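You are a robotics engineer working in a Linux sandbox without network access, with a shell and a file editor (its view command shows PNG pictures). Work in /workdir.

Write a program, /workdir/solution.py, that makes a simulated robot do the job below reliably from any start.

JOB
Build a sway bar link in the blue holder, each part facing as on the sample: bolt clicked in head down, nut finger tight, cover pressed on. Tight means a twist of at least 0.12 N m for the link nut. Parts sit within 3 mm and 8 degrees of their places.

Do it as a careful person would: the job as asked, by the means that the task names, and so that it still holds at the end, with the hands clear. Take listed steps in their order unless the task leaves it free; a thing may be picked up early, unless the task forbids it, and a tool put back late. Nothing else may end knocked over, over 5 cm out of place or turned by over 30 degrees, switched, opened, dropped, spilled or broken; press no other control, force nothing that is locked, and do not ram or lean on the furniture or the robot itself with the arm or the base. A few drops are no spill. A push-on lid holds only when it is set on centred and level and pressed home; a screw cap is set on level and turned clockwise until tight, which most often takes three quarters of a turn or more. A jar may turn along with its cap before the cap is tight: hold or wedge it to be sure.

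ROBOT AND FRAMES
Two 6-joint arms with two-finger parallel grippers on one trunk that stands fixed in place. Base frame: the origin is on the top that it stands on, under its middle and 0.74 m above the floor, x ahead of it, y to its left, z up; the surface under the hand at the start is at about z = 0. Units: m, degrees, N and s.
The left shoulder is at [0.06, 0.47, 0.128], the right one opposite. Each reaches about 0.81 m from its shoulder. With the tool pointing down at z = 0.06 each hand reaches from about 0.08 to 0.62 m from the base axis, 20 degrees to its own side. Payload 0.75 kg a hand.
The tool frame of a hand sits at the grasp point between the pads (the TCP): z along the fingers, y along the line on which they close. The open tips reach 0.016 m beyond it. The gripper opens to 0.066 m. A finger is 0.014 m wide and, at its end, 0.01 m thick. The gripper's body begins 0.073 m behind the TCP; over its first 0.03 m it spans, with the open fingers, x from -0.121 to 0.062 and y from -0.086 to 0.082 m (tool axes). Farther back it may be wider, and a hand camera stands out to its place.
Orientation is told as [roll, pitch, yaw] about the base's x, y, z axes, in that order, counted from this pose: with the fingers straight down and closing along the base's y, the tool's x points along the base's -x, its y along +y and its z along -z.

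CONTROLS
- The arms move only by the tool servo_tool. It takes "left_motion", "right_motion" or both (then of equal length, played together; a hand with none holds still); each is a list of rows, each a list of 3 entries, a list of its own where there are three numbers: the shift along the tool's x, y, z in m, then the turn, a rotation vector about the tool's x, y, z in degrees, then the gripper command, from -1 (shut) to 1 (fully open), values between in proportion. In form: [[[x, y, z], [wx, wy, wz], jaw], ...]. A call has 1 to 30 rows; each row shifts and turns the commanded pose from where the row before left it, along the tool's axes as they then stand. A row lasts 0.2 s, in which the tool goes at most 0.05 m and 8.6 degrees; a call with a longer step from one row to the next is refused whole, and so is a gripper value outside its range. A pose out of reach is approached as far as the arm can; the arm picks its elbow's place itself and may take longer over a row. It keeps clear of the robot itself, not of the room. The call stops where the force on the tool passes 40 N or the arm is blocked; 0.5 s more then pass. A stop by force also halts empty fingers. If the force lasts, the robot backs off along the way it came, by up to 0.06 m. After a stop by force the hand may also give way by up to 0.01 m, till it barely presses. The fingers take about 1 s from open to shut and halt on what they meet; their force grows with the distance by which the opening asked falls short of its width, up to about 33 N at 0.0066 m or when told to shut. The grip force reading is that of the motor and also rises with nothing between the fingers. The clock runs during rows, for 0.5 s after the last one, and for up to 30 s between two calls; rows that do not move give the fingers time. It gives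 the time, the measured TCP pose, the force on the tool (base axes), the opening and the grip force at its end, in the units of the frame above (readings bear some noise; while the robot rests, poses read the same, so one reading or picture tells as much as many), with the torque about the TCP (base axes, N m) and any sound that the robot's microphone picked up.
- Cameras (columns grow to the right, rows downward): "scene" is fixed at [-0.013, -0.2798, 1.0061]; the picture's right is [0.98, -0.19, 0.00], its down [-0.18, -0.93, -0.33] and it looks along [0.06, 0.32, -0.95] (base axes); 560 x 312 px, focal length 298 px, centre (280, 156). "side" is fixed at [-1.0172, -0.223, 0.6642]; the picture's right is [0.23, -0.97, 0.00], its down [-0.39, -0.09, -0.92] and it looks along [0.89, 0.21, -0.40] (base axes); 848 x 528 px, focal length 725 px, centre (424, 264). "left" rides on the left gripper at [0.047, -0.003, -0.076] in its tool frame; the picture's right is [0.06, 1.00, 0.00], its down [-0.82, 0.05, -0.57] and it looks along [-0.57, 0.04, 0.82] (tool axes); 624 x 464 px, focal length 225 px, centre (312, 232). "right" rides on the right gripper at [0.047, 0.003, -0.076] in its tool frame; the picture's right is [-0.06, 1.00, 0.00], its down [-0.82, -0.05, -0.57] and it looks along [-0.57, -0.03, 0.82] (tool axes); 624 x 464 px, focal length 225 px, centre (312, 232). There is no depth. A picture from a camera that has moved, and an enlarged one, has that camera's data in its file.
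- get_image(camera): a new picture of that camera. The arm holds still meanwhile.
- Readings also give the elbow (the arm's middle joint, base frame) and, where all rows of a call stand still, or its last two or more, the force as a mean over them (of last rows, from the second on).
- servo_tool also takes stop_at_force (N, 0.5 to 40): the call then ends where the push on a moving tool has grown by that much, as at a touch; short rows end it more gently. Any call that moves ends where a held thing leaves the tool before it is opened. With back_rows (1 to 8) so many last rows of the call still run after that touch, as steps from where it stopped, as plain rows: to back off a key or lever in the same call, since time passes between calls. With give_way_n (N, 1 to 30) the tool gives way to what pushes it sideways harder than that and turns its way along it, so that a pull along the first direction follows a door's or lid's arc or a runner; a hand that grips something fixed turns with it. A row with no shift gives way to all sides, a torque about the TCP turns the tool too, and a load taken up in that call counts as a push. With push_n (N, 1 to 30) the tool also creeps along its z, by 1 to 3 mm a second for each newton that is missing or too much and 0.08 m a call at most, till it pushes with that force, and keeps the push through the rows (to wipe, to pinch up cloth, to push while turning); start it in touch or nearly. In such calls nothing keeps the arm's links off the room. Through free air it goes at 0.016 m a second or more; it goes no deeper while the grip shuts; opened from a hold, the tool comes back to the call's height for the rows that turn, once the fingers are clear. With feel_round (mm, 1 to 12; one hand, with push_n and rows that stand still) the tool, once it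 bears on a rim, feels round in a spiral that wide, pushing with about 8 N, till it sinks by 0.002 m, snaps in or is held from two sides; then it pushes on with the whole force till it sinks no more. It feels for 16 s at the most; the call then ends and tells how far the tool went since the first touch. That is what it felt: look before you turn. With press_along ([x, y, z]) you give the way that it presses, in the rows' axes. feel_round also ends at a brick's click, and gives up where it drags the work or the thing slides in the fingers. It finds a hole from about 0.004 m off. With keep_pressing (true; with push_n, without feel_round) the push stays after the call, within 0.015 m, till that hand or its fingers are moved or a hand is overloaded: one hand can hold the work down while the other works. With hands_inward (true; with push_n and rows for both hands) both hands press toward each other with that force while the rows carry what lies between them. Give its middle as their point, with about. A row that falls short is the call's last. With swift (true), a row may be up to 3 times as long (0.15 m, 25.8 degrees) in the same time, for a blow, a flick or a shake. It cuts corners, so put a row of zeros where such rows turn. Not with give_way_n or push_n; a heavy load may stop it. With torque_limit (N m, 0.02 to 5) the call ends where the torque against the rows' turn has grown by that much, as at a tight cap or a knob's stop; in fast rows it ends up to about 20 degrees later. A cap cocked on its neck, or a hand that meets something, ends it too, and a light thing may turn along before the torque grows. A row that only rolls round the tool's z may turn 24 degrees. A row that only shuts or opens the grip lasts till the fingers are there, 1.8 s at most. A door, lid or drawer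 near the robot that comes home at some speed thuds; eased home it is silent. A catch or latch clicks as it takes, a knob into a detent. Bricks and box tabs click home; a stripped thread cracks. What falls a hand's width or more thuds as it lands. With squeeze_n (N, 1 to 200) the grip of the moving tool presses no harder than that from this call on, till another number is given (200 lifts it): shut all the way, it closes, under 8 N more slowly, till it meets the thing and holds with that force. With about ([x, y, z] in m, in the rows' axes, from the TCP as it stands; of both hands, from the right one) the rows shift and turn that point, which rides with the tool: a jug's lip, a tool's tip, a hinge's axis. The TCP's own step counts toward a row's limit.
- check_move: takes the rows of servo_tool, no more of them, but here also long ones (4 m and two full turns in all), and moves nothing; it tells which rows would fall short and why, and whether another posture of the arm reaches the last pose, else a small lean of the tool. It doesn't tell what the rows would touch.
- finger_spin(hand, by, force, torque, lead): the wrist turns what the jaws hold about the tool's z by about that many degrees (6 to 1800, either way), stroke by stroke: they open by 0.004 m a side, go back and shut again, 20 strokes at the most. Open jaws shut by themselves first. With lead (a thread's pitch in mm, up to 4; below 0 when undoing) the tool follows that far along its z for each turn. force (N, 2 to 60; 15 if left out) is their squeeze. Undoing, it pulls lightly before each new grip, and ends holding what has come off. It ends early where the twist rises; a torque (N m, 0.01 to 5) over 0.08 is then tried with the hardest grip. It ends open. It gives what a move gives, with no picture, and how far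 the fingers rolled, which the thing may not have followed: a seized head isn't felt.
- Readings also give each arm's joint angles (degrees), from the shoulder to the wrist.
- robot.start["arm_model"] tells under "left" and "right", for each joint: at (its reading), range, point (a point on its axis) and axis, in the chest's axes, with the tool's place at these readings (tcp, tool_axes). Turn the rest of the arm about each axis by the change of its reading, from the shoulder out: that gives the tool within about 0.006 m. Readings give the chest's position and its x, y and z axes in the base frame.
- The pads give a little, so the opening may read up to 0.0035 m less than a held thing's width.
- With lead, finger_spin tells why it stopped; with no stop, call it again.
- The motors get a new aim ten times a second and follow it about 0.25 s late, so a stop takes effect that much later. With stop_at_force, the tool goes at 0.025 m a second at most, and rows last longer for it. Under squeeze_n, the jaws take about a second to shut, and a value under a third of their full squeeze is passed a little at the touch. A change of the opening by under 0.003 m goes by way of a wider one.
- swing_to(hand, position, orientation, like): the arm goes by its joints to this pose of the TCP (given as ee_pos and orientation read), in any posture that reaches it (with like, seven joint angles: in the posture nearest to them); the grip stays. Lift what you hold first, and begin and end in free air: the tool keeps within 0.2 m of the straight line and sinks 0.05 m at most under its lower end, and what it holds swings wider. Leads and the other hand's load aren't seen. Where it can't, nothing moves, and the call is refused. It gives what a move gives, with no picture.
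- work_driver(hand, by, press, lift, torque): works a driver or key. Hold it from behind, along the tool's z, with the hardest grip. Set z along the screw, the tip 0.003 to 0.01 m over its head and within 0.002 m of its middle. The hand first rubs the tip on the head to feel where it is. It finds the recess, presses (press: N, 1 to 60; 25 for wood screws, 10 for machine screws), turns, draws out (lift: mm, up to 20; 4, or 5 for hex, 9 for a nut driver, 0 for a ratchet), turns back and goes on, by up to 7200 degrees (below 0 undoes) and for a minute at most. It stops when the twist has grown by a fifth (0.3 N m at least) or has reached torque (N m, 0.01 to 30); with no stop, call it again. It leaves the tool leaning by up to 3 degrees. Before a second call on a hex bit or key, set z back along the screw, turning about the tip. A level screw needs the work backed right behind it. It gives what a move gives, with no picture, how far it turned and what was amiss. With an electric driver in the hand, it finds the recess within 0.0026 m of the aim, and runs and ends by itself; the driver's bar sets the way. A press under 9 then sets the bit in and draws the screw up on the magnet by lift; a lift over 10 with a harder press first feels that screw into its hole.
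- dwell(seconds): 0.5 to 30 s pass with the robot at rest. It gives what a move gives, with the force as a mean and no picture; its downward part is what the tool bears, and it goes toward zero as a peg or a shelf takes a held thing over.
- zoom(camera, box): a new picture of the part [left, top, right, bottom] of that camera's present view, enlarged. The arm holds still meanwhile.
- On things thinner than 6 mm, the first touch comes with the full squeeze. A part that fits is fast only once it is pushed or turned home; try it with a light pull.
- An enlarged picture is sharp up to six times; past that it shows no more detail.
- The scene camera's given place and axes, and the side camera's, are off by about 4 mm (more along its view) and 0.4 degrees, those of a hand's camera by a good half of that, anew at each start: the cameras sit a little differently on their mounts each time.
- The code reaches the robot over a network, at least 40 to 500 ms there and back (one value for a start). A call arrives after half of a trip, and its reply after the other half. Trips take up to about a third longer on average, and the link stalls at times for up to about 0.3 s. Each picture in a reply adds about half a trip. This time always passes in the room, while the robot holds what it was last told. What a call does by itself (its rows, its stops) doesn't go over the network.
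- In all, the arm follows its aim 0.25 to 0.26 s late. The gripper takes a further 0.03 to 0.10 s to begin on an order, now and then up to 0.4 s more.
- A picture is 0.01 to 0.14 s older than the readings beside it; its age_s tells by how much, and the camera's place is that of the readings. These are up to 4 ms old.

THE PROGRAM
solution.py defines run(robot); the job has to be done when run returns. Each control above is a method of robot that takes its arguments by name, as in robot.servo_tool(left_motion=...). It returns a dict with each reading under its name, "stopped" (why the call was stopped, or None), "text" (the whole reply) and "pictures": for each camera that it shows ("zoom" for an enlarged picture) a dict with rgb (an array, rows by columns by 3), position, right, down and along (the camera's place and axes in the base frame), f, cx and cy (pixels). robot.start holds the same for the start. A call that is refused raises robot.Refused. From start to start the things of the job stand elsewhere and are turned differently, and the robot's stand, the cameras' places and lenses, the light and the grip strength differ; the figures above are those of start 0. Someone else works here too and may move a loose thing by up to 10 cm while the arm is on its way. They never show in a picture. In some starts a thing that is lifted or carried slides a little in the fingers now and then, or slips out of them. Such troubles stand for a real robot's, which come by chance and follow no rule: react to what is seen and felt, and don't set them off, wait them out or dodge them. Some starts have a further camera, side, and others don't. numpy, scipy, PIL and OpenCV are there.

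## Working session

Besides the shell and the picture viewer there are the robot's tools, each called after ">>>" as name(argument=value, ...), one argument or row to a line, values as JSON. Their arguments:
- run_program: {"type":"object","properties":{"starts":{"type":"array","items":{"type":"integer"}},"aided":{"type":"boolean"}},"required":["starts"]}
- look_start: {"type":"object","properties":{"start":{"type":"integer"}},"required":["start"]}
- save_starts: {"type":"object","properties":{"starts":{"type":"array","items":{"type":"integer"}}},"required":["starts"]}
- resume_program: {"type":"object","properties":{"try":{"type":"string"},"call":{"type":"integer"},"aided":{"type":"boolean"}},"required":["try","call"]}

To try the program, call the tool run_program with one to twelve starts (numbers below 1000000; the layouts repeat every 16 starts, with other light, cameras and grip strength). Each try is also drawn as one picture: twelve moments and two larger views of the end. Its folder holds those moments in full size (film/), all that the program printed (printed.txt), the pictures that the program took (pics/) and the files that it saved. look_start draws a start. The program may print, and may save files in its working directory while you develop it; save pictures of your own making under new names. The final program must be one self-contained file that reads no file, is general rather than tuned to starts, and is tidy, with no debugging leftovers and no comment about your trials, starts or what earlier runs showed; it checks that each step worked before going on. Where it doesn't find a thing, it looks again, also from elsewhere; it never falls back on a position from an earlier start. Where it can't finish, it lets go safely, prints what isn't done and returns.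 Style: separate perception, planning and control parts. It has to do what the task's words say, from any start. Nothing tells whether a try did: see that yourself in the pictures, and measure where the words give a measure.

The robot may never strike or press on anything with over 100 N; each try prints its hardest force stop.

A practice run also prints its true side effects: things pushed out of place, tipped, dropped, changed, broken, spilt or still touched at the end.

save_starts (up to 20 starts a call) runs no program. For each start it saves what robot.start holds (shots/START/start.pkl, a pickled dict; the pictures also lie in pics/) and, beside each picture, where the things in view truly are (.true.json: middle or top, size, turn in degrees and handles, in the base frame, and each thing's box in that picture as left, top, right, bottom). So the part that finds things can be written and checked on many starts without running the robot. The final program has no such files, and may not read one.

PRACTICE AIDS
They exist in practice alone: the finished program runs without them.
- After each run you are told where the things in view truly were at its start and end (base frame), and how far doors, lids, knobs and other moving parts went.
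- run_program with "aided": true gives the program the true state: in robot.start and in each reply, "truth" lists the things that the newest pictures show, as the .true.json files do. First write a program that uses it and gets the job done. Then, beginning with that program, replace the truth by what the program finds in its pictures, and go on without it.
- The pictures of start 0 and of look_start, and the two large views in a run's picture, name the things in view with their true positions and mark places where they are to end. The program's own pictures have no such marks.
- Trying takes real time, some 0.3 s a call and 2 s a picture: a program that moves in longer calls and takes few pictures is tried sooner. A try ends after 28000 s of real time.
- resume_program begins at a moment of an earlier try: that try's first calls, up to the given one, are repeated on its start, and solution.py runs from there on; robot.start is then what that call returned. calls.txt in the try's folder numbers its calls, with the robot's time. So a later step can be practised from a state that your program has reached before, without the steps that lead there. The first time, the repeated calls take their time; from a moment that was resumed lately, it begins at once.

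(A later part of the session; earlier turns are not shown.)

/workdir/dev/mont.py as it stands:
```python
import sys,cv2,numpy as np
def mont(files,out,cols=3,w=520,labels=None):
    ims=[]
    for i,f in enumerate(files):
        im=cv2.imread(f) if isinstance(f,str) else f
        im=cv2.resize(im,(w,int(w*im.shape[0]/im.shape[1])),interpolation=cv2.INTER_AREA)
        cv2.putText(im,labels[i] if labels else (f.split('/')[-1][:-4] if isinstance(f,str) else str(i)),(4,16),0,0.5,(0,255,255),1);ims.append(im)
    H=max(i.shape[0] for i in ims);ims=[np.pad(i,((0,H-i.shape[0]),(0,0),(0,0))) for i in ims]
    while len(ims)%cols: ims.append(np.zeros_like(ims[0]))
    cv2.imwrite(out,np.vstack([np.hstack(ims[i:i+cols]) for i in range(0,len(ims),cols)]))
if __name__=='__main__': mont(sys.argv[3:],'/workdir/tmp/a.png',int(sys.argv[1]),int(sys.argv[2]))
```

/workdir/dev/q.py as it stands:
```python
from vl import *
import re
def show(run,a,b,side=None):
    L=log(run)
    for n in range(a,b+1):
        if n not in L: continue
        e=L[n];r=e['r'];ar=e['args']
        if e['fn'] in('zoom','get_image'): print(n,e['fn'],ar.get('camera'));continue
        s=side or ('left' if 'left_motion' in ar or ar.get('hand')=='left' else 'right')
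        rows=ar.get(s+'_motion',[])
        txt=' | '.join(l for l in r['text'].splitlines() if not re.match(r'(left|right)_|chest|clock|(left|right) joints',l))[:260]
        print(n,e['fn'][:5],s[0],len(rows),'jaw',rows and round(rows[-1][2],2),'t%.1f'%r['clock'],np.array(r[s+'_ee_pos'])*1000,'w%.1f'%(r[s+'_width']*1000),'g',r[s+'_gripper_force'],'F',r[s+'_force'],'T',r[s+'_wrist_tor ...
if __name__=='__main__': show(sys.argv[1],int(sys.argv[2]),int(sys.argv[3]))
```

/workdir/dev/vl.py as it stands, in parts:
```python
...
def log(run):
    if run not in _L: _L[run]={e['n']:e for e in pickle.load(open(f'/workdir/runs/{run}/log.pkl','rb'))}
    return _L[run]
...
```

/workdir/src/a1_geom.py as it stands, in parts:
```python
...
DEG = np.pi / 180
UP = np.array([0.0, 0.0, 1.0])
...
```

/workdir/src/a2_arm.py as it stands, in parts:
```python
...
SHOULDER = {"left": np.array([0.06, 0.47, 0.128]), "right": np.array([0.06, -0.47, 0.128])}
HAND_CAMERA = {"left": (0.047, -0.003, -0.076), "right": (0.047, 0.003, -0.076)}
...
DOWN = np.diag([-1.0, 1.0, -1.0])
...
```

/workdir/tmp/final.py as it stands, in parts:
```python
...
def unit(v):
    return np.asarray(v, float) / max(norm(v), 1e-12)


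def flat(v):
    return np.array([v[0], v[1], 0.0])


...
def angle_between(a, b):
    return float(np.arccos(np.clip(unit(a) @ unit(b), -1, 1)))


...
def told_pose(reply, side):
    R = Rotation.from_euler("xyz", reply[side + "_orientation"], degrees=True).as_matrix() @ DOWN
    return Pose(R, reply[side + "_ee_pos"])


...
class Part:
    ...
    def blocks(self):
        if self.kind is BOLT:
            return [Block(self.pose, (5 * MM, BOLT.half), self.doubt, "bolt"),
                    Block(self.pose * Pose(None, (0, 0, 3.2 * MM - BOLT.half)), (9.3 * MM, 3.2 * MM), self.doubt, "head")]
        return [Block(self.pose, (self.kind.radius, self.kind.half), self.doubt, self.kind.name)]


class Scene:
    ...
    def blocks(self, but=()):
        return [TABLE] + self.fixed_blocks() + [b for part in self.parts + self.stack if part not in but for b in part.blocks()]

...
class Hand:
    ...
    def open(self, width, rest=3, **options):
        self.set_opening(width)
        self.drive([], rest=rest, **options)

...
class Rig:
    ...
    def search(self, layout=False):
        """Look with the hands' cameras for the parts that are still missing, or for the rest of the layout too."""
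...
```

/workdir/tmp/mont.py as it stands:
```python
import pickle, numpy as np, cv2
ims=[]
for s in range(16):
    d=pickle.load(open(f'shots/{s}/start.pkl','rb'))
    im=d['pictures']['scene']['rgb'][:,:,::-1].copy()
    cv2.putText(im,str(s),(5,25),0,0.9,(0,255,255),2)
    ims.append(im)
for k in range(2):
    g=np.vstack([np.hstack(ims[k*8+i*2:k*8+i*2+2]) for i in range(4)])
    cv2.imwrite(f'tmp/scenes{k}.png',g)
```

>>> run_program(
  starts=[143,144],
)

```text
start 143: the program ran to its end; ended at 1826 s after 1172 calls; force stops 0; side effects: none; picture: runs/050_start143/film.png
truly, at the start (base frame, m): dished washer middle [0.183, 0.255, 0.023], turned -94.0 degrees; red bushing middle [0.0, 0.246, 0.01], turned 46.0 degrees; red bushing middle [-0.019, -0.099, 0.029], turned -91.0 degrees; dished washer middle [0.11, -0.165, 0.018], turned -91.0 degrees; black spacer middle [0.05, 0.343, 0.008], turned 85.0 degrees; dished washer middle [0.046, -0.099, 0.023], turned -91.0 degrees; red bushing middle [0.264, -0.066, 0.01], turned -160.0 degrees; red bushing middle [0.248, 0.25, 0.029], turned -94.0 degrees; dished washer middle [0.124, 0.325, 0.018], turned -94.0 degrees; long link bolt middle [0.253, 0.315, 0.091], turned -94.0 degrees; link nut middle [-0.02, -0.164, 0.023], turned -91.0 degrees; yellow nut cover middle [-0.02, -0.27, 0.009], turned 90.0 degrees; sample link middle [0.34, -0.04, 0.094], turned -90.0 degrees; sample sign middle [0.34, -0.165, 0.023], turned -90.0 degrees; grease tube middle [0.54, 0.41, 0.075], turned -96.0 degrees; bolt board middle [0.186, 0.29, 0.017], turned -94.0 degrees
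truly, at the end (base frame, m): dished washer middle [0.121, 0.05, 0.032], turned -106.0 degrees; red bushing middle [0.12, 0.05, 0.041], turned 74.0 degrees; red bushing middle [0.12, 0.05, 0.161], turned -64.0 degrees; dished washer middle [0.12, 0.049, 0.17], turned -103.0 degrees; black spacer middle [0.12, 0.05, 0.101], turned 9.0 degrees; dished washer middle [0.12, 0.05, 0.132], turned -77.0 degrees; red bushing middle [0.12, 0.05, 0.141], turned -87.0 degrees; red bushing middle [0.121, 0.05, 0.062], turned -133.0 degrees; dished washer middle [0.12, 0.05, 0.07], turned -114.0 degrees; long link bolt middle [0.12, 0.05, 0.104], turned -151.0 degrees; link nut middle [0.12, 0.05, 0.178], turned 180.0 degrees; yellow nut cover middle [0.12, 0.05, 0.183], turned 58.0 degrees; washer fluid jug middle [0.54, -0.42, 0.135], turned -82.0 degrees; bolt board middle [0.185, 0.29, 0.017], turned -94.0 degrees; grease tube middle [0.54, 0.41, 0.075], turned -96.0 degrees; sample sign middle [0.34, -0.165, 0.023], turned -90.0 degrees
Trying again: the spacer does not go in.
The link is built: bolt clicked in, nut tight, cover pressed on.

start 144: the program ran to its end; ended at 1452 s after 875 calls; force stops 0; side effects: none; picture: runs/050_start144/film.png
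truly, at the start (base frame, m): dished washer middle [0.058, 0.124, 0.023], turned -73.0 degrees; red bushing middle [-0.071, 0.221, 0.014], turned -158.0 degrees; red bushing middle [0.008, -0.259, 0.029], turned -66.0 degrees; dished washer middle [0.153, -0.267, 0.018], turned -66.0 degrees; black spacer middle [0.097, -0.028, 0.036], turned 175.0 degrees; dished washer middle [0.068, -0.233, 0.023], turned -66.0 degrees; red bushing middle [0.056, -0.181, 0.01], turned 121.0 degrees; red bushing middle [0.12, 0.143, 0.029], turned -73.0 degrees; dished washer middle [-0.023, 0.167, 0.018], turned -73.0 degrees; long link bolt middle [0.101, 0.205, 0.091], turned -73.0 degrees; link nut middle [0.034, -0.319, 0.023], turned -66.0 degrees; yellow nut cover middle [0.074, -0.344, 0.018], turned -62.0 degrees; washer fluid jug middle [0.49, -0.52, 0.135], turned -82.0 degrees; sample link middle [0.29, -0.14, 0.094], turned -90.0 degrees; sample sign middle [0.29, -0.265, 0.023], turned -90.0 degrees; grease tube middle [0.49, 0.31, 0.075], turned -96.0 degrees
truly, at the end (base frame, m): dished washer middle [0.07, -0.05, 0.132], turned 152.0 degrees; red bushing middle [0.07, -0.05, 0.041], turned -4.0 degrees; red bushing middle [0.07, -0.049, 0.062], turned -97.0 degrees; dished washer middle [0.07, -0.049, 0.07], turned -46.0 degrees; black spacer middle [0.07, -0.05, 0.101], turned -129.0 degrees; dished washer middle [0.07, -0.051, 0.033], turned -67.0 degrees; red bushing middle [0.07, -0.05, 0.141], turned -62.0 degrees; red bushing middle [0.07, -0.051, 0.161], turned 11.0 degrees; dished washer middle [0.07, -0.051, 0.17], turned 13.0 degrees; long link bolt middle [0.07, -0.05, 0.104], turned -90.0 degrees; link nut middle [0.07, -0.05, 0.178], turned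 -161.0 degrees; yellow nut cover middle [0.07, -0.05, 0.183], turned -126.0 degrees; washer fluid jug middle [0.49, -0.52, 0.135], turned -82.0 degrees; sample sign middle [0.29, -0.265, 0.023], turned -90.0 degrees; grease tube middle [0.49, 0.31, 0.075], turned -96.0 degrees; nut board middle [0.083, -0.264, 0.013], turned -66.0 degrees
Trying again: the cover has turned in the fingers.
The link is built: bolt clicked in, nut tight, cover pressed on.
```

```bash
cd /workdir/dev; python3 q.py 048_start136 218 224 | cut -c1-200; grep -n "CHECKPOINT\|TROUBLE" ../runs/050_start143/notes.txt | head -30; awk '/CHECKPOINT step 5/{f=1} f&&!/seen|sample/{print; n++} n>60{exit}' ../runs/050_start143/notes.txt | cut -c1-200
```

```text
218 servo l 5 jaw 0.24 t385.9 [163.2 135.4  36.5] w41.0 g 0.0 F [0.8, -0.1, -8.8] T 0.01 q6 5.3  
219 servo l 6 jaw 0.24 t387.8 [163.5 131.4  19.3] w40.3 g 0.2 F [-1.8, 5.1, 17.7] T -0.19 q6 4.9  
220 servo l 2 jaw 0.24 t388.9 [163.5 131.2  19.2] w40.3 g 0.1 F [-2.3, 12.1, 22.8] T -0.17 q6 4.7  
221 servo l 1 jaw 0.24 t389.8 [163.7 131.   19.4] w40.3 g 0.2 F [-5.4, 20.5, 22.8] T -0.25 q6 4.6  
222 servo l 2 jaw 0.24 t390.8 [163.8 130.7  19.6] w40.4 g 0.0 F [-4.0, 18.5, 28.5] T -0.47 q6 5.1  
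223 servo l 1 jaw 0.24 t391.7 [163.8 130.6  19.7] w40.4 g 0.0 F [-5.6, 22.8, 30.6] T -0.6 q6 5.3  
224 servo l 1 jaw 0.24 t392.7 [163.8 130.6  20.1] w40.7 g 0.1 F [-0.4, -0.4, 4.0] T -0.1 q6 5.3 stopped in row 1 (left hand): the force on the tool passed its limit at 46 N (the readings are from afte
26:[47] CHECKPOINT bearings t=112
28:[51] CHECKPOINT step 0 t=132
38:[64] CHECKPOINT held bolt t=149
59:[96] CHECKPOINT step 1 t=197
68:[110] CHECKPOINT held washer t=214
81:[129] CHECKPOINT step 2 t=244
91:[144] CHECKPOINT held bushing t=264
108:[169] CHECKPOINT step 3 t=300
117:[181] CHECKPOINT held bushing t=318
132:[202] CHECKPOINT step 4 t=353
150:[251] CHECKPOINT held washer t=376
165:[274] CHECKPOINT step 5 t=419
185:[320] CHECKPOINT held spacer t=489
299:[569] TROUBLE the spacer does not go in
301:[570] CHECKPOINT held spacer t=786
360:[711] CHECKPOINT step 6 t=998
369:[727] CHECKPOINT held washer t=1028
382:[745] CHECKPOINT step 7 t=1060
392:[763] CHECKPOINT held bushing t=1102
407:[791] CHECKPOINT step 8 t=1151
416:[805] CHECKPOINT held bushing t=1177
428:[829] CHECKPOINT step 9 t=1217
437:[843] CHECKPOINT held washer t=1240
447:[861] CHECKPOINT step 10 t=1275
456:[872] CHECKPOINT held nut t=1296
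625:[1132] CHECKPOINT step 11 t=1751
635:[1150] CHECKPOINT held cover t=1780
[274] CHECKPOINT step 5 t=419
[275] barred [ 22.96 331.71  55.27] [-133.49  -12.62  146.9    21.     72.62   43.01]
[278] TAKE spacer None left cost 1.0 clearance 3 bite 8.0 axis [ 0.04  0.5  -0.87]
[280] refit spacer 0.55 [-0.35 -1.59  2.86 -0.33 -4.38 -1.16] [ 46.78 341.04   9.58]
[282] refit spacer 0.55 [ 0.54  0.37 -1.68  0.21  2.81  0.76] [ 47.32 341.41   7.9 ]
[282] settled 0 [-0.49  1.52 -1.18] 0.83 [ 0.23  0.17 -0.07]
[283] settled 0 [ 0.16  1.07 -1.67] 0.21 [0.09 0.41 0.02]
[284] gripped 54.3 [-0.02 -1.07  1.52]
[286] load 0.77 [-0.16  0.48  1.53  2.07  0.09  0.64] [-3.42  0.48 20.84] [  0.38 -57.29  -0.93]
[286] SET DOWN [257.88 102.72  30.14] axis [ 0.  0. -1.] tilt 89.06557998220498
[290] set [-0.33  0.57  0.28] [ 0.8 -1.8  3.7]
[295] examined spacer [259.67 100.57   9.57] [-0.87 -0.49  0.01] -> [258.   103.21  10.09] [ 0.88  0.48 -0.01] [(0.44, 91), (0.43, 91), (0.16, 91), (0.15, 90), (0.04, 4)]
[295] TAKE spacer None left cost 1.1 clearance 7 bite 3.8 axis [-0.57 -0.31 -0.76]
[297] refit spacer 0.68 [-0.13 -0.82  0.2   0.02 -0.02  1.39] [257.87 102.39  10.29]
[299] refit spacer 0.69 [ 0.19  0.2  -0.1  -0.19  0.34 -0.02] [258.06 102.59  10.19]
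[302] settled 3 [-0.06 -0.    0.37] 0.13 [ 0.07 -0.15 -0.02]
[317] UNSETTLED [-1.16  1.09 -1.81] [ 0.6  -1.92  0.1 ]
[318] gripped 14.7 [-0.58  4.88  1.15]
[320] load 0.64 [-0.33  0.1   0.9  -0.56  1.52  0.61] [-5.34  0.1   9.68] [-43.65   0.13 -37.12]
[320] OFFER left cost 1.3 [-83.66 -15.78 122.81   7.31  23.59  -9.02]
[320] CHECKPOINT held spacer t=489
[323] settled 1 [0.26 1.02 1.99] 0.58 [-0.02  1.01  0.81]
[324] load 0.64 [ 0.15 -0.14 -0.19  0.21 -0.46 -0.14] [-5.19 -0.04  9.49] [-43.35   0.38 -37.46]
[325] sight 0.72 175 [ 0.36 -1.48  0.59  0.73 -0.02  0.  ] [118.23  47.18 174.59]
[332] settled 7 [-0.   -0.18 -0.23] 0.13 [-0.03  1.26 -0.58]
[333] load 0.63 [ 0.01  0.01 -0.04  0.05  0.22  0.02] [-5.18 -0.03  9.45] [-43.5    0.39 -37.29]
[336] settled 3 [ 0.16  0.05 -0.08] 0.17 [-0.18  1.59 -0.15]
[337] load 0.64 [ 0.06 -0.   -0.06  0.08 -0.18  0.07] [-5.12 -0.03  9.4 ] [-43.38   0.39 -37.42]
[337] settled 0 [-0.47 -0.25  0.03] 0.53 [-0.08  1.68 -0.25]
[338] sunk [-0.82 -0.25 -1.07]
[340] load 0.62 [-0.1  -0.   -0.01  0.05  1.38  0.14] [-5.22 -0.04  9.38] [-44.27   0.31 -36.37]
[343] settled 3 [-0.26  0.15  0.23] 0.27 [0.29 0.79 0.45]
[344] load 0.64 [-0.02  0.02  0.02  0.06 -0.21  0.13] [-5.24 -0.02  9.4 ] [-44.14   0.25 -36.53]
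[346] settled 2 [0.56 0.53 0.18] 0.73 [0.5  1.   0.88]
[347] load 0.65 [-0.02  0.   -0.01  0.04 -0.17  0.04] [-5.26 -0.01  9.39] [-44.03   0.25 -36.66]
[351] settled 4 [ 0.24  0.66 -0.34] 0.67 [0.83 0.39 0.23]
[352] load 0.65 [ 0.02 -0.02  0.01  0.15  0.26  0.06] [-5.24 -0.03  9.39] [-44.2    0.29 -36.46]
[353] settled 1 [ 0.36  0.45 -0.23] 0.56 [0.59 0.29 0.36]
[354] load 0.65 [-0.02  0.03  0.02  0.14 -0.1   0.19] [-5.26 -0.01  9.42] [-44.14   0.24 -36.53]
[355] sunk [ 0.3  -1.2  -1.27]
[357] load 0.61 [ 0.03 -0.03 -0.26  0.16  2.83 -0.1 ] [-5.23 -0.03  9.16] [-45.89   0.42 -34.3 ]
[359] settled 2 [ 0.24 -0.09  0.56] 0.28 [ 0.12 -0.87 -0.64]
[360] load 0.61 [-0.06  0.02  0.02  0.1  -0.3   0.17] [-5.29 -0.02  9.18] [-45.71   0.34 -34.54]
[360] settled 0 [-0.56  0.19  0.45] 0.56 [ 0.53 -0.65 -0.88]
[361] sunk [ 0.87 -0.43  0.22]
[363] load 0.63 [ 0.27 -0.   -0.3   0.16 -1.02 -0.  ] [-5.02 -0.02  8.88] [-45.09   0.44 -35.35]
[371] settled 8 [ 0.3   0.34 -0.11] 0.43 [-0.07 -0.3  -0.4 ]
[372] load 0.58 [-0.24 -0.02  0.32  0.07  1.5   0.1 ] [-5.27 -0.04  9.2 ] [-46.     0.41 -34.15]
[373] settled 1 [-0.2  -0.17 -1.09] 0.22 [0.   0.09 0.2 ]
[374] load 0.64 [ 0.27  0.06 -0.37  0.12 -1.98  0.14] [-4.99  0.01  8.83] [-44.8    0.38 -35.72]
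[377] settled 3 [0.28 0.26 0.08] 0.36 [0.24 0.17 0.01]
[378] load 0.59 [-0.34 -0.03  0.41  0.1   1.76  0.18] [-5.33 -0.01  9.25] [-45.88   0.29 -34.32]
[383] settled 5 [-0.31 -0.02  0.24] 0.31 [-0.68  1.42  0.56]
[384] load 0.61 [-0.03  0.02  0.01  0.09  0.05  0.11] [-5.36  0.    9.26] [-45.91   0.25 -34.28]
[385] sunk [ 0.26 -0.82  0.47]
[387] load 0.64 [ 0.41  0.03 -0.5   0.12 -1.42 -0.06] [-4.95  0.03  8.76] [-45.05   0.37 -35.4 ]
[389] settled 2 [-0.21  0.02 -0.26] 0.22 [ 1.02 -0.12  0.22]
[390] load 0.61 [-0.01 -0.02  0.    0.16  0.01  0.07] [-4.96  0.01  8.76] [-45.05   0.42 -35.4 ]
[391] settled 1 [-0.23 -0.06 -0.26] 0.23 [ 1.08 -0.56 -0.1 ]
[392] load 0.63 [ 0.02  0.   -0.02  0.1  -0.08  0.09] [-4.94  0.01  8.74] [-45.01   0.41 -35.46]
[393] settled 1 [-0.12 -0.23 -0.16] 0.22 [ 1.2  -0.82 -0.31]
```

```bash
cd /workdir/dev; awk '/CHECKPOINT held spacer/{f=1} /CHECKPOINT step 6/{exit} f&&/sunk|pressed|sight|down|TROUBLE|OFFER/{print}' ../runs/050_start143/notes.txt | cut -c1-150; cat vl.py | head -60; sed -n 1,60p t2.py
```

```text
[325] sight 0.72 175 [ 0.36 -1.48  0.59  0.73 -0.02  0.  ] [118.23  47.18 174.59]
[338] sunk [-0.82 -0.25 -1.07]
[355] sunk [ 0.3  -1.2  -1.27]
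[361] sunk [ 0.87 -0.43  0.22]
[385] sunk [ 0.26 -0.82  0.47]
[395] sunk [ 0.77 -0.77  0.06]
[401] sunk [ 1.42 -3.09  1.12]
[423] sunk [-0.38  0.41 -1.55]
[432] sunk [-0.38 -2.16  0.82]
[452] sunk [ 2.06 -1.14  1.2 ]
[474] sunk [-1.21 -0.59 -0.64]
[479] sunk [ 0.84 -3.19  0.01]
[488] sunk [-0.27 -0.71 -1.42]
[536] sunk [-0.46 -1.54 -0.86]
[567] sunk [-0.06 -1.08 -0.92]
[569] TROUBLE the spacer does not go in
[570] OFFER left cost 2.2 [-76.73 -16.55 127.66 -40.62  17.07  46.77]
[574] sight 0.64 182 [-0.33 -0.98  1.07  0.2  -0.11 -0.01] [117.54  47.68 175.07]
[581] sunk [-0.04 -1.9  -0.52]
[591] sunk [-0.22 -1.03 -0.67]
[607] sunk [ 0.27 -1.7  -0.17]
[639] sunk [ 0.96 -3.67  0.87]
[656] sunk [-0.49 -1.68 -1.32]
[671] sunk [-0.31 -2.08 -1.74]
[704] sunk [-0.94 -0.01 -5.53]
[705] pressed 6 [-0.98 -1.76 -9.72] [-0.1 10.7  1.8]
[711] sight 0.7 266 [ 0.01 -1.33 -0.47  0.87 -0.01  0.02] [117.88  47.33 100.53]
import pickle,glob,sys,json,time
import os
for _f in sorted(os.listdir('/workdir/src')):
    if _f.endswith('.py'): exec(compile(open('/workdir/src/'+_f).read(),_f,'exec'))
from mont import mont
np.set_printoptions(precision=2,suppress=True,linewidth=200)
_L={}
def log(run):
    if run not in _L: _L[run]={e['n']:e for e in pickle.load(open(f'/workdir/runs/{run}/log.pkl','rb'))}
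    return _L[run]
def view(run,n):
    c=dict(list(log(run)[n]['r']['cams'].values())[0]);c['rgb']=cv2.imread(f'/workdir/runs/{run}/im_{n:04d}.png')[:,:,::-1]
    return View(c,log(run)[n]['args']['camera'])
def draw(v,items,k=2,crop=True,hiders=()):
    im=cv2.resize(v.rgb[:,:,::-1],None,fx=k,fy=k,interpolation=cv2.INTER_CUBIC);U=[]
    for sh,po in items:
        P,uv,n=visible_edges(v,sh,po,hiders);U.append(uv)
        for u in uv: cv2.circle(im,tuple(int(round((x*k-0.5)*16)) for x in u),14,(0,255,0),-1,cv2.LINE_AA,4)
    if crop and len(np.vstack(U)):
        U=np.vstack(U)*k;c=(U.min(0)+U.max(0))/2;r=max((U.max(0)-U.min(0)).max()*0.58,30)
        im=cv2.getRectSubPix(im,(int(2*r),int(2*r)),tuple(map(float,c)))
    return im
def shapefit(make,x0,obs,free,prior=None,sc=(5,3,2,1.5,1.2,1.2)):
    """obs: list of [view,pose]; make(dict)->Shape"""
    x=dict(x0)
    for s in sc:
        sh=make(x);Js=[];n=len(free);rows=[]
        for i,o in enumerate(obs):
            v,po=o[:2];P,uv,nr=visible_edges(v,sh,po,spacing=3);f,w=find_edges(v,uv,nr,s)
            J=np.zeros((len(P),n+6*len(obs)));J[:,n+6*i:n+6*i+6]=edge_jacobian(v,P,nr,po.p)
            for j,k in enumerate(free):
                y=dict(x);y[k]+=0.02;P2,uv2,n2=visible_edges(v,make(y),po,spacing=3)
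                from scipy.spatial import cKDTree
                d,ix=cKDTree(np.c_[P2,n2*0.002]).query(np.c_[P,nr*0.002])
                dd=((uv2[ix]-uv)*(nr+n2[ix])/2).sum(1)/0.02;dd[d>0.0006]=0;dd[np.abs(dd)>2*v.f/v.pose.inv(po.p)[2]*MM]=0;J[:,j]=dd
            rows.append((J,f,w))
        J,f,w=(np.concatenate(z) for z in zip(*rows));st=np.zeros(J.shape[1])
        pr=np.diag(np.r_[np.ones(n)*3,np.tile([1e3,1e3,1e3,100,100,100],len(obs))])
        for _ in range(8):
            W=w/(1+((f-J@st)/(0.6*s))**2)**2;H=J.T@(J*W[:,None])+pr;st=np.linalg.solve(H,J.T@(W*f))
        for j,k in enumerate(free): x[k]+=st[j]
        for i,o in enumerate(obs): o[1]=o[1].nudged(st[n+6*i:n+6*i+6])
    sd=np.sqrt(np.diag(np.linalg.inv(H)))[:n]
    print({k:(round(float(x[k]),2),round(float(s),2)) for k,s in zip(free,sd)},'score',np.mean(w*np.exp(-0.5*(f-J@st)**2)))
    return x
def heat(v,po,rmax,z0,z1,st=0.1,rmin=3):
    a=np.linspace(0,2*np.pi,90,endpoint=False);rs=np.arange(rmin,rmax,st);zs=np.arange(z0,z1,st)
    b=cv2.GaussianBlur(v.tone,(0,0),0.8);gx,gy=(cv2.Sobel(b,cv2.CV_32F,*d)/8 for d in ((1,0),(0,1)));g=np.sqrt((gx**2+gy**2).sum(2));g=(g/(g+0.3)).astype(np.float32)
    H=[]
    for z in zs:
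        P=np.stack([rs[:,None]*np.cos(a),rs[:,None]*np.sin(a),np.full((len(rs),len(a)),z)],-1)*MM
        uv=(v.pixels(po(P))-0.5).astype(np.float32);H.append(cv2.remap(g,uv[...,0],uv[...,1],cv2.INTER_LINEAR).mean(1))
    H=np.array(H);pk=np.argwhere(H==cv2.dilate(H,np.ones((9,7))));pk=pk[np.argsort(-H[pk[:,0],pk[:,1]])][:10]
    return H,[(round(float(rs[j]),2),round(float(zs[i]),2),round(float(H[i,j]),2)) for i,j in pk]
def pv(run,n):
    c=json.load(open(f'/workdir/runs/{run}/pics/{n}.json'));c['rgb']=cv2.imread(f'/workdir/runs/{run}/pics/{n}.png')[:,:,::-1];return View(c)
def truth(s):
    T={}
    for f in glob.glob(f'/workdir/shots/{s%16}/pics/*.true.json'):
        for t in json.load(open(f))['things']: T[(t['name'],tuple(t['centre']))]=t
from vl import *
run='046_start111'
job=restore(run,240);rig=job.rig;S=rig.scene
L=log(run)
def vw(n):
    v=view(run,n);m=max(k for k in L if k<n and L[k]['fn']=='servo_tool');v.q=rig.calibration.joints(L[m]['r'],v.source);rig.hands['left'].width=L[m]['r']['left_width'];return rig.eyes.masked(rig.calibration.adopt(v))
for n,p,ax in ((282,[240.42,81.91,8.74],[-0.87,-0.49,0.01]),(298,[238.41,83.85,7.5],[-0.87,-0.49,-0.02]),(258,[45.2,340.78,8.33],[-0.99,0.1,-0.04])):
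    t=time.time();f=S.study(vw(n),Part(SPACER,pose_along(unit(np.array(ax)),np.array(p)*MM),0));print(n,f.score,f.pose.p*1000,f.pose.axis,time.time()-t)
for n,p,ax in ((284,[238.09,84.31,9.92],[-0.9,-0.43,0.1]),(300,[238.09,84.31,9.92],[-0.9,-0.43,0.1]),(330,[238.09,84.31,9.92],[-0.9,-0.43,0.1]),(332,[238.09,84.31,9.92],[-0.9,-0.43,0.1]),(263,[47.02,342.46,6.67],[-1,0.07,-0.01]),(265,[51.18,340.63,10.6],[-1,0.07,-0.01])):
    v=vw(n);po=pose_along(unit(np.array(ax)),np.array(p)*MM);prior = spread((5 * MM, 5 * MM, 1.5 * MM), 4 * DEG, 20 * DEG, po.axis)
    f=locate(v,SPACER.shape,po,prior,8*MM,keep=2);t=time.time();g=settled(v,SPACER,f);print(n,round(f.score,2),round(g.score,2),g.pose.p*1000,g.pose.axis,time.time()-t)
r=first_ck(run).rig;v=remosaic(run,r);r.scene.parts=[p for p in r.scene.parts if p.kind is not SPACER];t=time.time();r.scene.note_parts(v,[SPACER]);print([p.pose.p for p in r.scene.waiting(SPACER)],time.time()-t)
```

```bash
cd /workdir/dev; R=../runs/050_start143; python3 mont.py 4 400 $R/im_0325.png $R/im_0337.png $R/im_0354.png $R/im_0384.png $R/im_0574.png $R/im_0580.png $R/im_0590.png $R/im_0703.png; python3 q.py 050_start143 335 341 | cut -c1-170; awk -F'[][]' '$2>=690 && $2<=706' $R/notes.txt | cut -c1-160; sed -n 195,271p ../src/g_detect.py
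```

```text
335 servo l 1 jaw -1.0 t508.5 [110.4  52.4 220.2] w14.6 g 28.7 F [-1.0, -5.4, 4.3] T 0.13 q6 15.3  
336 servo l 1 jaw -1.0 t509.4 [110.9  52.9 219.5] w14.6 g 28.8 F [1.2, -2.9, -0.4] T -0.08 q6 15.2  
337 zoom left
338 servo l 6 jaw -1.0 t511.8 [110.5  51.8 214.4] w14.6 g 28.6 F [-2.6, 15.4, 4.9] T -0.02 q6 13.8  
339 servo l 8 jaw -1.0 t514.1 [109.3  52.6 219.1] w14.6 g 29.2 F [0.4, -9.7, -2.3] T 0.02 q6 13.6  
340 zoom left
341 servo l 5 jaw -1.0 t516.2 [111.5  54.  217.6] w14.6 g 29.2 F [-0.1, -12.3, 1.5] T -0.02 q6 15.5  
[692] settled 9 [ 0.66 -0.12  1.8 ] 0.76 [-0.71  1.93  0.57]
[693] load 0.61 [ 0.11 -0.05 -0.3   0.12  1.87 -0.17] [-5.12 -0.09  8.42] [-51.13   0.03 -25.85]
[696] settled 3 [-0.51  0.31 -0.32] 0.58 [ 0.15 -1.66 -0.95]
[697] load 0.59 [-0.1   0.04  0.33 -0.04 -2.01  0.31] [-5.21 -0.05  8.75] [-50.2   -0.26 -27.62]
[702] settled 5 [-0.1  -0.36  1.3 ] 0.45 [-0.56  0.08 -0.14]
[703] load 0.62 [ 0.1  -0.05 -0.32  0.28  2.16 -0.16] [-5.12 -0.1   8.42] [-51.2    0.01 -25.71]
[704] sunk [-0.94 -0.01 -5.53]
[705] pressed 6 [-0.98 -1.76 -9.72] [-0.1 10.7  1.8]
[706] load 0.55 [ 0.44 -0.06 -0.25  0.04  3.71  0.16] [-4.68 -0.16  8.18] [-52.76  -0.12 -22.34]
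    contrast = (1 - core / np.maximum(rim, 1)) * (cv2.erode(value, disc(8)) > 0)
    spots = np.argwhere((contrast > 0.2) & (contrast == cv2.dilate(contrast, disc(6))))
    return [(view.pixels(np.r_[plan[i, j], 2 * SPACER.half]), float(contrast[i, j])) for i, j in spots]


def resting_poses(view, kind, pixel, floor, way=None):
    """The ways that a part seen at a pixel may lie; floor gives the height of what is under a point."""
    poses = []
    for tilt, height in kind.rests:
        point = view.at_height(pixel, height * MM)
        point = view.at_height(pixel, height * MM + floor(point))
        if tilt % 180 == 0:
            ways = [heading(0)]
        elif way is not None and kind.half > 2 * kind.radius:
            ways = [way] if kind.two_ended else [way, -way]
        else:
            ways = [heading(a * DEG) for a in range(0, 180 if kind.two_ended else 360, 45)]
        poses += [pose_along(np.cos(tilt * DEG) * UP + np.sin(tilt * DEG) * w, point) for w in ways]
    return [pose * Pose(rot_z(a * DEG)) for pose in poses for a in ((0, 20, 40) if kind is NUT else (0,))]


def spins(shape, pose):
    """A pose, and for the nut's corners some more that are turned about its axis."""
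    return [pose * Pose(rot_z(a * DEG)) for a in ((0, 20, -20) if shape is NUT.shape else (0,))]


def fit_held(view, shape, pose, hiders=()):
    """Fit a part that the fingers hold, near a pose."""
    prior = spread(3 * MM, (1 if shape is BOLT_END else 5) * DEG, 20 * DEG, pose.axis)
    return best_of(locate(view, shape, start, prior, 4 * MM, hiders, keep=2) for start in spins(shape, pose))


def fit_swivelled(view, kind, pose, pivot, hiders=()):
    """Fit a part that may have slid in the fingers and turned by any angle about the line between them."""
    def attempt(start):
        return locate(view, kind.shape, start, spread(5 * MM, 10 * DEG, 20 * DEG, start.axis), 9 * MM, hiders, keep=1)
    angles = np.arange(0, 180 if kind in (NUT,) else 360, 15) * DEG
    fits = [attempt(pivot * Pose(rot_y(angle)) * pivot.inv * pose) for angle in angles]
    return best_of(fit_held(view, kind.shape, fit.pose, hiders) for fit in sorted(fits, key=lambda fit: -fit.score)[:3])


def fit_head(view, pose, reach):
    """Fit the bolt to an enlarged picture of its head, with its other end staying where the pose has it."""
    pivot, head = pose(BOLT_TIP.p), -0.079 * UP
    prior = pinned(pivot, pose, 0.1 * MM) + spread(0.01, 3 * DEG, 20 * DEG, pose.axis)
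    shank = [lambda points, eye: pose.inv(points)[:, 2] > -0.062]

    def swung(start, place):
        R = turn_onto(start(head) - pivot, place - pivot)
        return fit_edges(view, BOLT_HEAD, Pose(R @ start.R, pivot + R @ (start.p - pivot)), prior, (2, 1.5, 1.2), shank)

    turned = [pose * Pose(rot_z(a * DEG)) for a in range(-30, 30, 8)]
    rough = best_of(swung(start, slid(head)) for start in turned
                    for slid in slide_to_edges(view, BOLT_HEAD, start, reach, shank, keep=2)).pose
    across = unit(np.cross(view.pose.R[:, 0], pose.axis))
    fit_head.all = [swung(rough, rough(head) + shift * MM * across) for shift in np.arange(-2.8, 3, 0.4)]  #D
    return best_of(swung(rough, rough(head) + shift * MM * across) for shift in np.arange(-2.8, 3, 0.4))


def best_fit(view, kind, poses, hiders=(), height=4 * MM, tilt=12 * DEG):
    """The best fit of a part from several first guesses."""
    def refine(pose, anchor, scatters):
        prior = spread((0.01, 0.01, height), tilt, 20 * DEG, anchor.axis)
        return fit_edges(view, kind.shape, pose, prior, scatters, hiders, anchor)
    rough = max(3.0, 1.5 * MM / view.pixel_size(poses[0].p))
    first = sorted(((refine(pose, pose, (rough, 0.6 * rough, 2)), pose) for pose in poses), key=lambda x: -x[0].score)
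    fits = [refine(fit.pose, anchor, (0.6 * rough, 0.4 * rough + 1, 2, 1.5, 1.2)) for fit, anchor in first[:5]]
    best_fit.all = fits  #D
    return settled(view, kind, best_of(fits), hiders)


def settled(view, kind, fit, hiders=()):
    """A fit of the spacer, which shows few edges, tried again from slightly different poses; any other as it is."""
    if kind is not SPACER or fit.score < 0.15:
        return fit
    prior = spread((5 * MM, 5 * MM, 1.5 * MM), 4 * DEG, 20 * DEG, fit.pose.axis)
    return shaken(view, kind.shape, fit, prior, 2 * rod_shakes(view, fit.pose), hiders, fit.pose)
```

View /workdir/tmp/a.png

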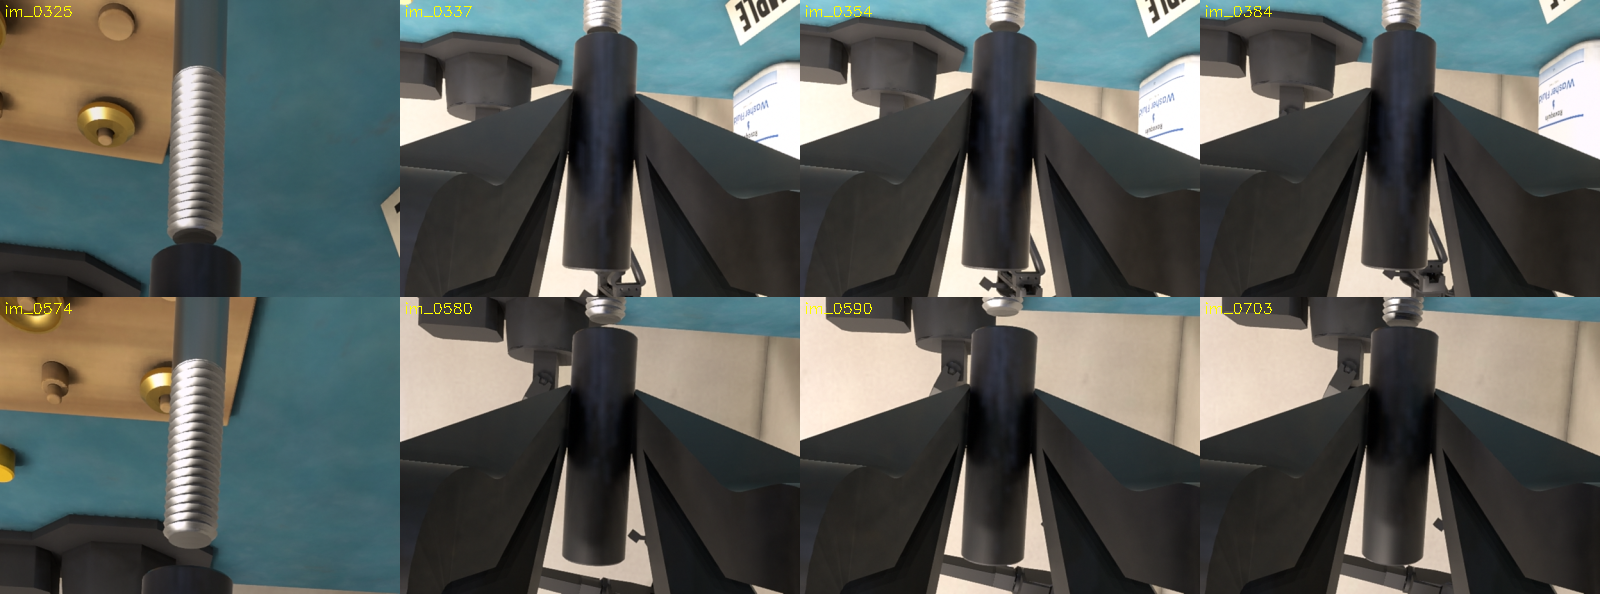

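```bash
cd /workdir/dev; cat > t3.py <<'EOF'
import glob,re,collections
S=collections.defaultdict(list);U=collections.Counter();N=collections.Counter()
for f in sorted(glob.glob('/workdir/runs/04[5678]_*/notes.txt')+glob.glob('/workdir/runs/050_*/notes.txt')):
    kind=None;n=0;ax=''
    for l in open(f):
        m=re.search(r'CHECKPOINT (held (\w+)|step|nut)',l)
        if m:
            if kind: S[kind].append((n,f.split('/')[3][-8:],ax))
            kind=m.group(2);n=0;ax=''
        if ' sunk ' in l: n+=1
        if ' load ' in l and kind and not ax: ax=l.split('[')[-1].strip(']\n')
    if kind: S[kind].append((n,f,ax))
for k,v in S.items():
    print(k,sorted(collections.Counter(x[0] for x in v).items()),[(x) for x in v if x[0]>2])
EOF
python3 t3.py; grep -c UNSETTLED ../runs/04[678]_*/notes.txt ../runs/050_*/notes.txt | tr '\n' ' ' | sed 's/..\/runs\///g;s/\/notes.txt//g'; grep -B3 -A3 TROUBLE ../runs/050_start144/notes.txt | cut -c1-170
```

```text
bolt [(1, 18), (2, 4), (3, 2)] [(3, 'start109', '-10.08   0.06 -56.4 '), (3, 'start136', ' -9.63   0.2  -56.48')]
washer [(1, 82), (2, 3), (3, 1)] [(3, '_start97', '-10.15   0.35 -56.39')]
bushing [(0, 7), (1, 72), (2, 11), (6, 1), (10, 2), (12, 1)] [(6, 'start112', '-44.06  -0.2  -36.62'), (12, 'start121', '-44.4    0.18 -36.21'), (10, 'start122', '10.68 -0.57 56.29'), (10, 'start144', '-43.88  -0.21 -36.84')]
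spacer [(0, 3), (1, 14), (2, 2), (4, 1), (7, 2), (14, 1)] [(4, 'start122', '-10.95   0.07 -56.24'), (7, 'start127', '-45.73   0.14 -34.52'), (14, 'start143', '-43.35   0.38 -37.46'), (7, 'start143', '-48.89   0.05 -29.88')]
nut [(0, 10), (1, 18)] []
cover [(0, 1), (1, 18)] []
046_start104:0 046_start108:1 046_start109:0 046_start110:0 046_start111:0 046_start112:0 046_start97:0 046_start99:0 047_start114:0 047_start116:0 047_start117:2 047_start118:0 047_start119:2 047_start121:2 047_start122:4 047_start126:0 047_start127:2 047_start128:0 048_start129:0 048_start131:1 048_start136:0 048_start141:0 050_start143:5 050_start144:1 [841] UNSETTLED [ 0.47 -0.58 -6.28] [ 0.35  0.82 -0.02]
[842]    unsure 0.21 239 0.45 214 True
[842] load 0.45 [ -3.63   0.31  -4.11  -0.56 -61.53  -0.6 ] [-0.99  0.27 11.75] [ 56.08  -1.   -11.71]
[842] TROUBLE the cover has turned in the fingers
[843] OFFER right cost 2.5 [ 64.66  35.69  74.34  63.62 118.38  60.32]
[843] CHECKPOINT held cover t=1398
[846] settled 1 [-0.08  1.31 -0.7 ] 1.38 [ 0.34  0.97 -0.31]
```

```bash
cd /workdir/dev; cat > t4.py <<'EOF'
from vl import *
import re
for f in sorted(glob.glob('/workdir/runs/04[0-8]_*/notes.txt')+glob.glob('/workdir/runs/050_*/notes.txt')):
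    run=f.split('/')[3];kind=None;blocks=[]
    for l in open(f):
        m=re.search(r'CHECKPOINT (held (\w+)|step|nut)',l)
        if m:
            kind=m.group(2)
            if kind: blocks.append((kind,side,[]))
        if ' OFFER ' in l: side=l.split()[2]
        if kind: blocks[-1][2].append(l)
    for kind,side,ls in blocks:
        if kind in('bolt','nut','cover'): continue
        ld=[l for l in ls if ' load ' in l];su=[l for l in ls if ' sunk ' in l or ' pressed ' in l or ' down ' in l]
        if not ld or not su: continue
        ax=np.array(ld[0].split('[')[-1].strip(']\n').split(),float)
        if abs(ax[0])<25: continue
        try: L=log(run)
        except Exception: continue
        def num(l): return int(l[1:l.index(']')])
        n=num(su[0]);r=L[n]['r'];R=Rotation.from_euler('xyz',r[side+'_orientation'],degrees=True).as_matrix()@DOWN
        eye=np.array(r[side+'_ee_pos'])+R@HAND_CAMERA[side];tip=np.array(r[side+'_ee_pos'])+R@[0,0,0.01]-0.015*UP
        a=unit(flat(tip-eye));b=np.cross(UP,a);out=[]
        for l in su:
            v=np.array(l.split('[')[2].split(']')[0].split(),float);out.append('%s(%.1f %.1f %.0f)'%(l.split()[1][0],v@a,v@b,v[2]))
        print(run[-8:],kind,side[0],ax.round(0),'el %.0f'%(angle_between(tip-eye,-UP)/DEG),'rad %.0f'%(angle_between(a,flat(tip-SHOULDER[side]))/DEG),len([l for l in su if 'sunk' in l]),' '.join(out[:2]),'..',' '.join(out[2:][-4:]))
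EOF
python3 t4.py
```

```text
start102 spacer l [ 28.   0. -50.] el 4 rad 135 1 s(-0.3 0.0 -5) p(0.0 0.2 -11) .. d(-0.6 -0.0 -35) d(-0.3 -0.2 -57) d(-0.2 -0.1 -82) d(-0.1 -0.3 -101)
start102 bushing l [ 28.  -0. -50.] el 3 rad 155 1 s(-0.4 -0.1 -7) d(0.1 0.1 -32) .. d(0.4 -0.0 -46)
start103 bushing l [ 44.   0. -36.] el 22 rad 88 1 s(-0.6 -0.2 -10) d(-0.4 -0.2 -34) .. d(-0.8 0.5 -48)
start105 bushing l [-29.  -0. -50.] el 50 rad 6 1 s(0.4 -0.4 -2) p(0.5 -0.4 -2) .. p(0.0 -0.2 -9) d(0.0 -0.2 -33) d(0.2 -0.3 -45)
_start94 spacer l [-56.   0. -12.] el 94 rad 94 1 s(-0.6 0.9 -7) p(-0.6 1.6 -13) .. d(0.6 0.6 -62) d(0.6 0.9 -87) d(0.8 2.5 -105) d(1.1 2.7 -105)
_start96 spacer r [ 29.  -0. -50.] el 5 rad 167 1 s(-0.6 0.6 -5) p(-0.8 0.8 -10) .. 
_start96 bushing l [ 50.  -0. -28.] el 25 rad 86 1 s(-0.6 0.3 -6) p(-0.5 0.5 -12) .. d(-0.4 0.2 -37) d(-0.0 1.1 -47)
start108 spacer l [57.  0. -2.] el 52 rad 102 1 s(-0.7 0.6 -6) p(-1.3 0.8 -11) .. d(-0.5 0.1 -35) d(-0.7 0.2 -60) d(-1.1 0.4 -84) d(-0.9 0.8 -96)
start109 bushing r [ 29.   1. -50.] el 4 rad 152 1 s(-0.9 0.3 -6) p(-0.9 0.9 -11) .. d(-0.9 -0.1 -36) d(-0.8 0.9 -58) d(-1.1 0.8 -82) d(-1.5 0.3 -97)
start112 bushing l [-44.  -0. -37.] el 71 rad 2 6 s(-0.3 0.0 1) s(0.2 -0.7 2) .. s(-0.3 -0.6 1) s(0.2 -0.6 2) s(-0.9 0.1 -8) d(-0.8 0.1 -32)
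start114 bushing l [ 49.   0. -29.] el 29 rad 108 1 s(-0.5 0.4 -7) p(-0.1 0.9 -12) .. d(0.6 -0.1 -38) d(0.1 0.1 -45)
start116 bushing r [-44.  -0. -37.] el 69 rad 5 2 s(0.3 0.6 -2) s(-0.2 0.3 -5) .. p(-0.4 0.2 -11) d(-1.3 0.5 -26)
start119 bushing l [ 44.   0. -37.] el 22 rad 89 1 s(-0.2 0.4 -7) p(0.1 0.3 -13) .. d(-0.7 0.2 -35) d(-0.5 -0.5 -48)
start121 bushing l [-44.   0. -36.] el 69 rad 5 12 s(0.9 0.4 -2) s(0.3 -0.6 -2) .. s(1.3 0.1 -1) s(-0.6 0.5 -6) p(-0.2 -0.1 -11) d(-0.3 -0.5 -34)
start127 spacer l [-46.   0. -35.] el 74 rad 4 7 s(1.1 -0.4 -2) s(0.4 -0.2 -1) .. s(1.4 -0.9 -0) s(2.1 0.8 0) s(-0.1 0.0 -6) p(0.1 0.2 -9)
start128 bushing l [-44.  -1. -37.] el 70 rad 2 1 s(0.4 0.2 -3) p(0.3 0.0 -6) .. p(0.3 -0.1 -12) d(-1.1 0.8 -41)
start141 bushing r [ 29.   0. -50.] el 4 rad 106 1 s(-0.5 0.3 -6) p(-1.3 0.2 -12) .. d(-0.0 -0.6 -36) d(-0.0 -1.2 -62) d(0.2 -0.9 -87) d(-0.0 -0.7 -94)
start143 spacer l [-43.   0. -37.] el 71 rad 4 14 s(0.1 -0.9 -1) s(1.2 0.1 -1) .. s(3.3 0.2 0) s(0.6 -0.4 -1) s(1.4 -0.8 -1) s(1.0 -0.3 -1)
start143 spacer l [-49.   0. -30.] el 78 rad 5 7 s(1.9 -0.1 -1) s(1.0 -0.3 -1) .. s(1.7 -0.6 -1) s(2.1 -0.4 -2) s(-0.0 -0.9 -6) p(1.7 -1.1 -10)
start144 bushing l [-44.  -0. -37.] el 70 rad 1 10 s(0.7 0.4 -2) p(0.8 0.4 -2) .. p(0.7 -0.1 -3) s(-0.1 -0.6 -7) d(-0.1 -0.0 -33) d(-0.1 0.0 -40)
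```

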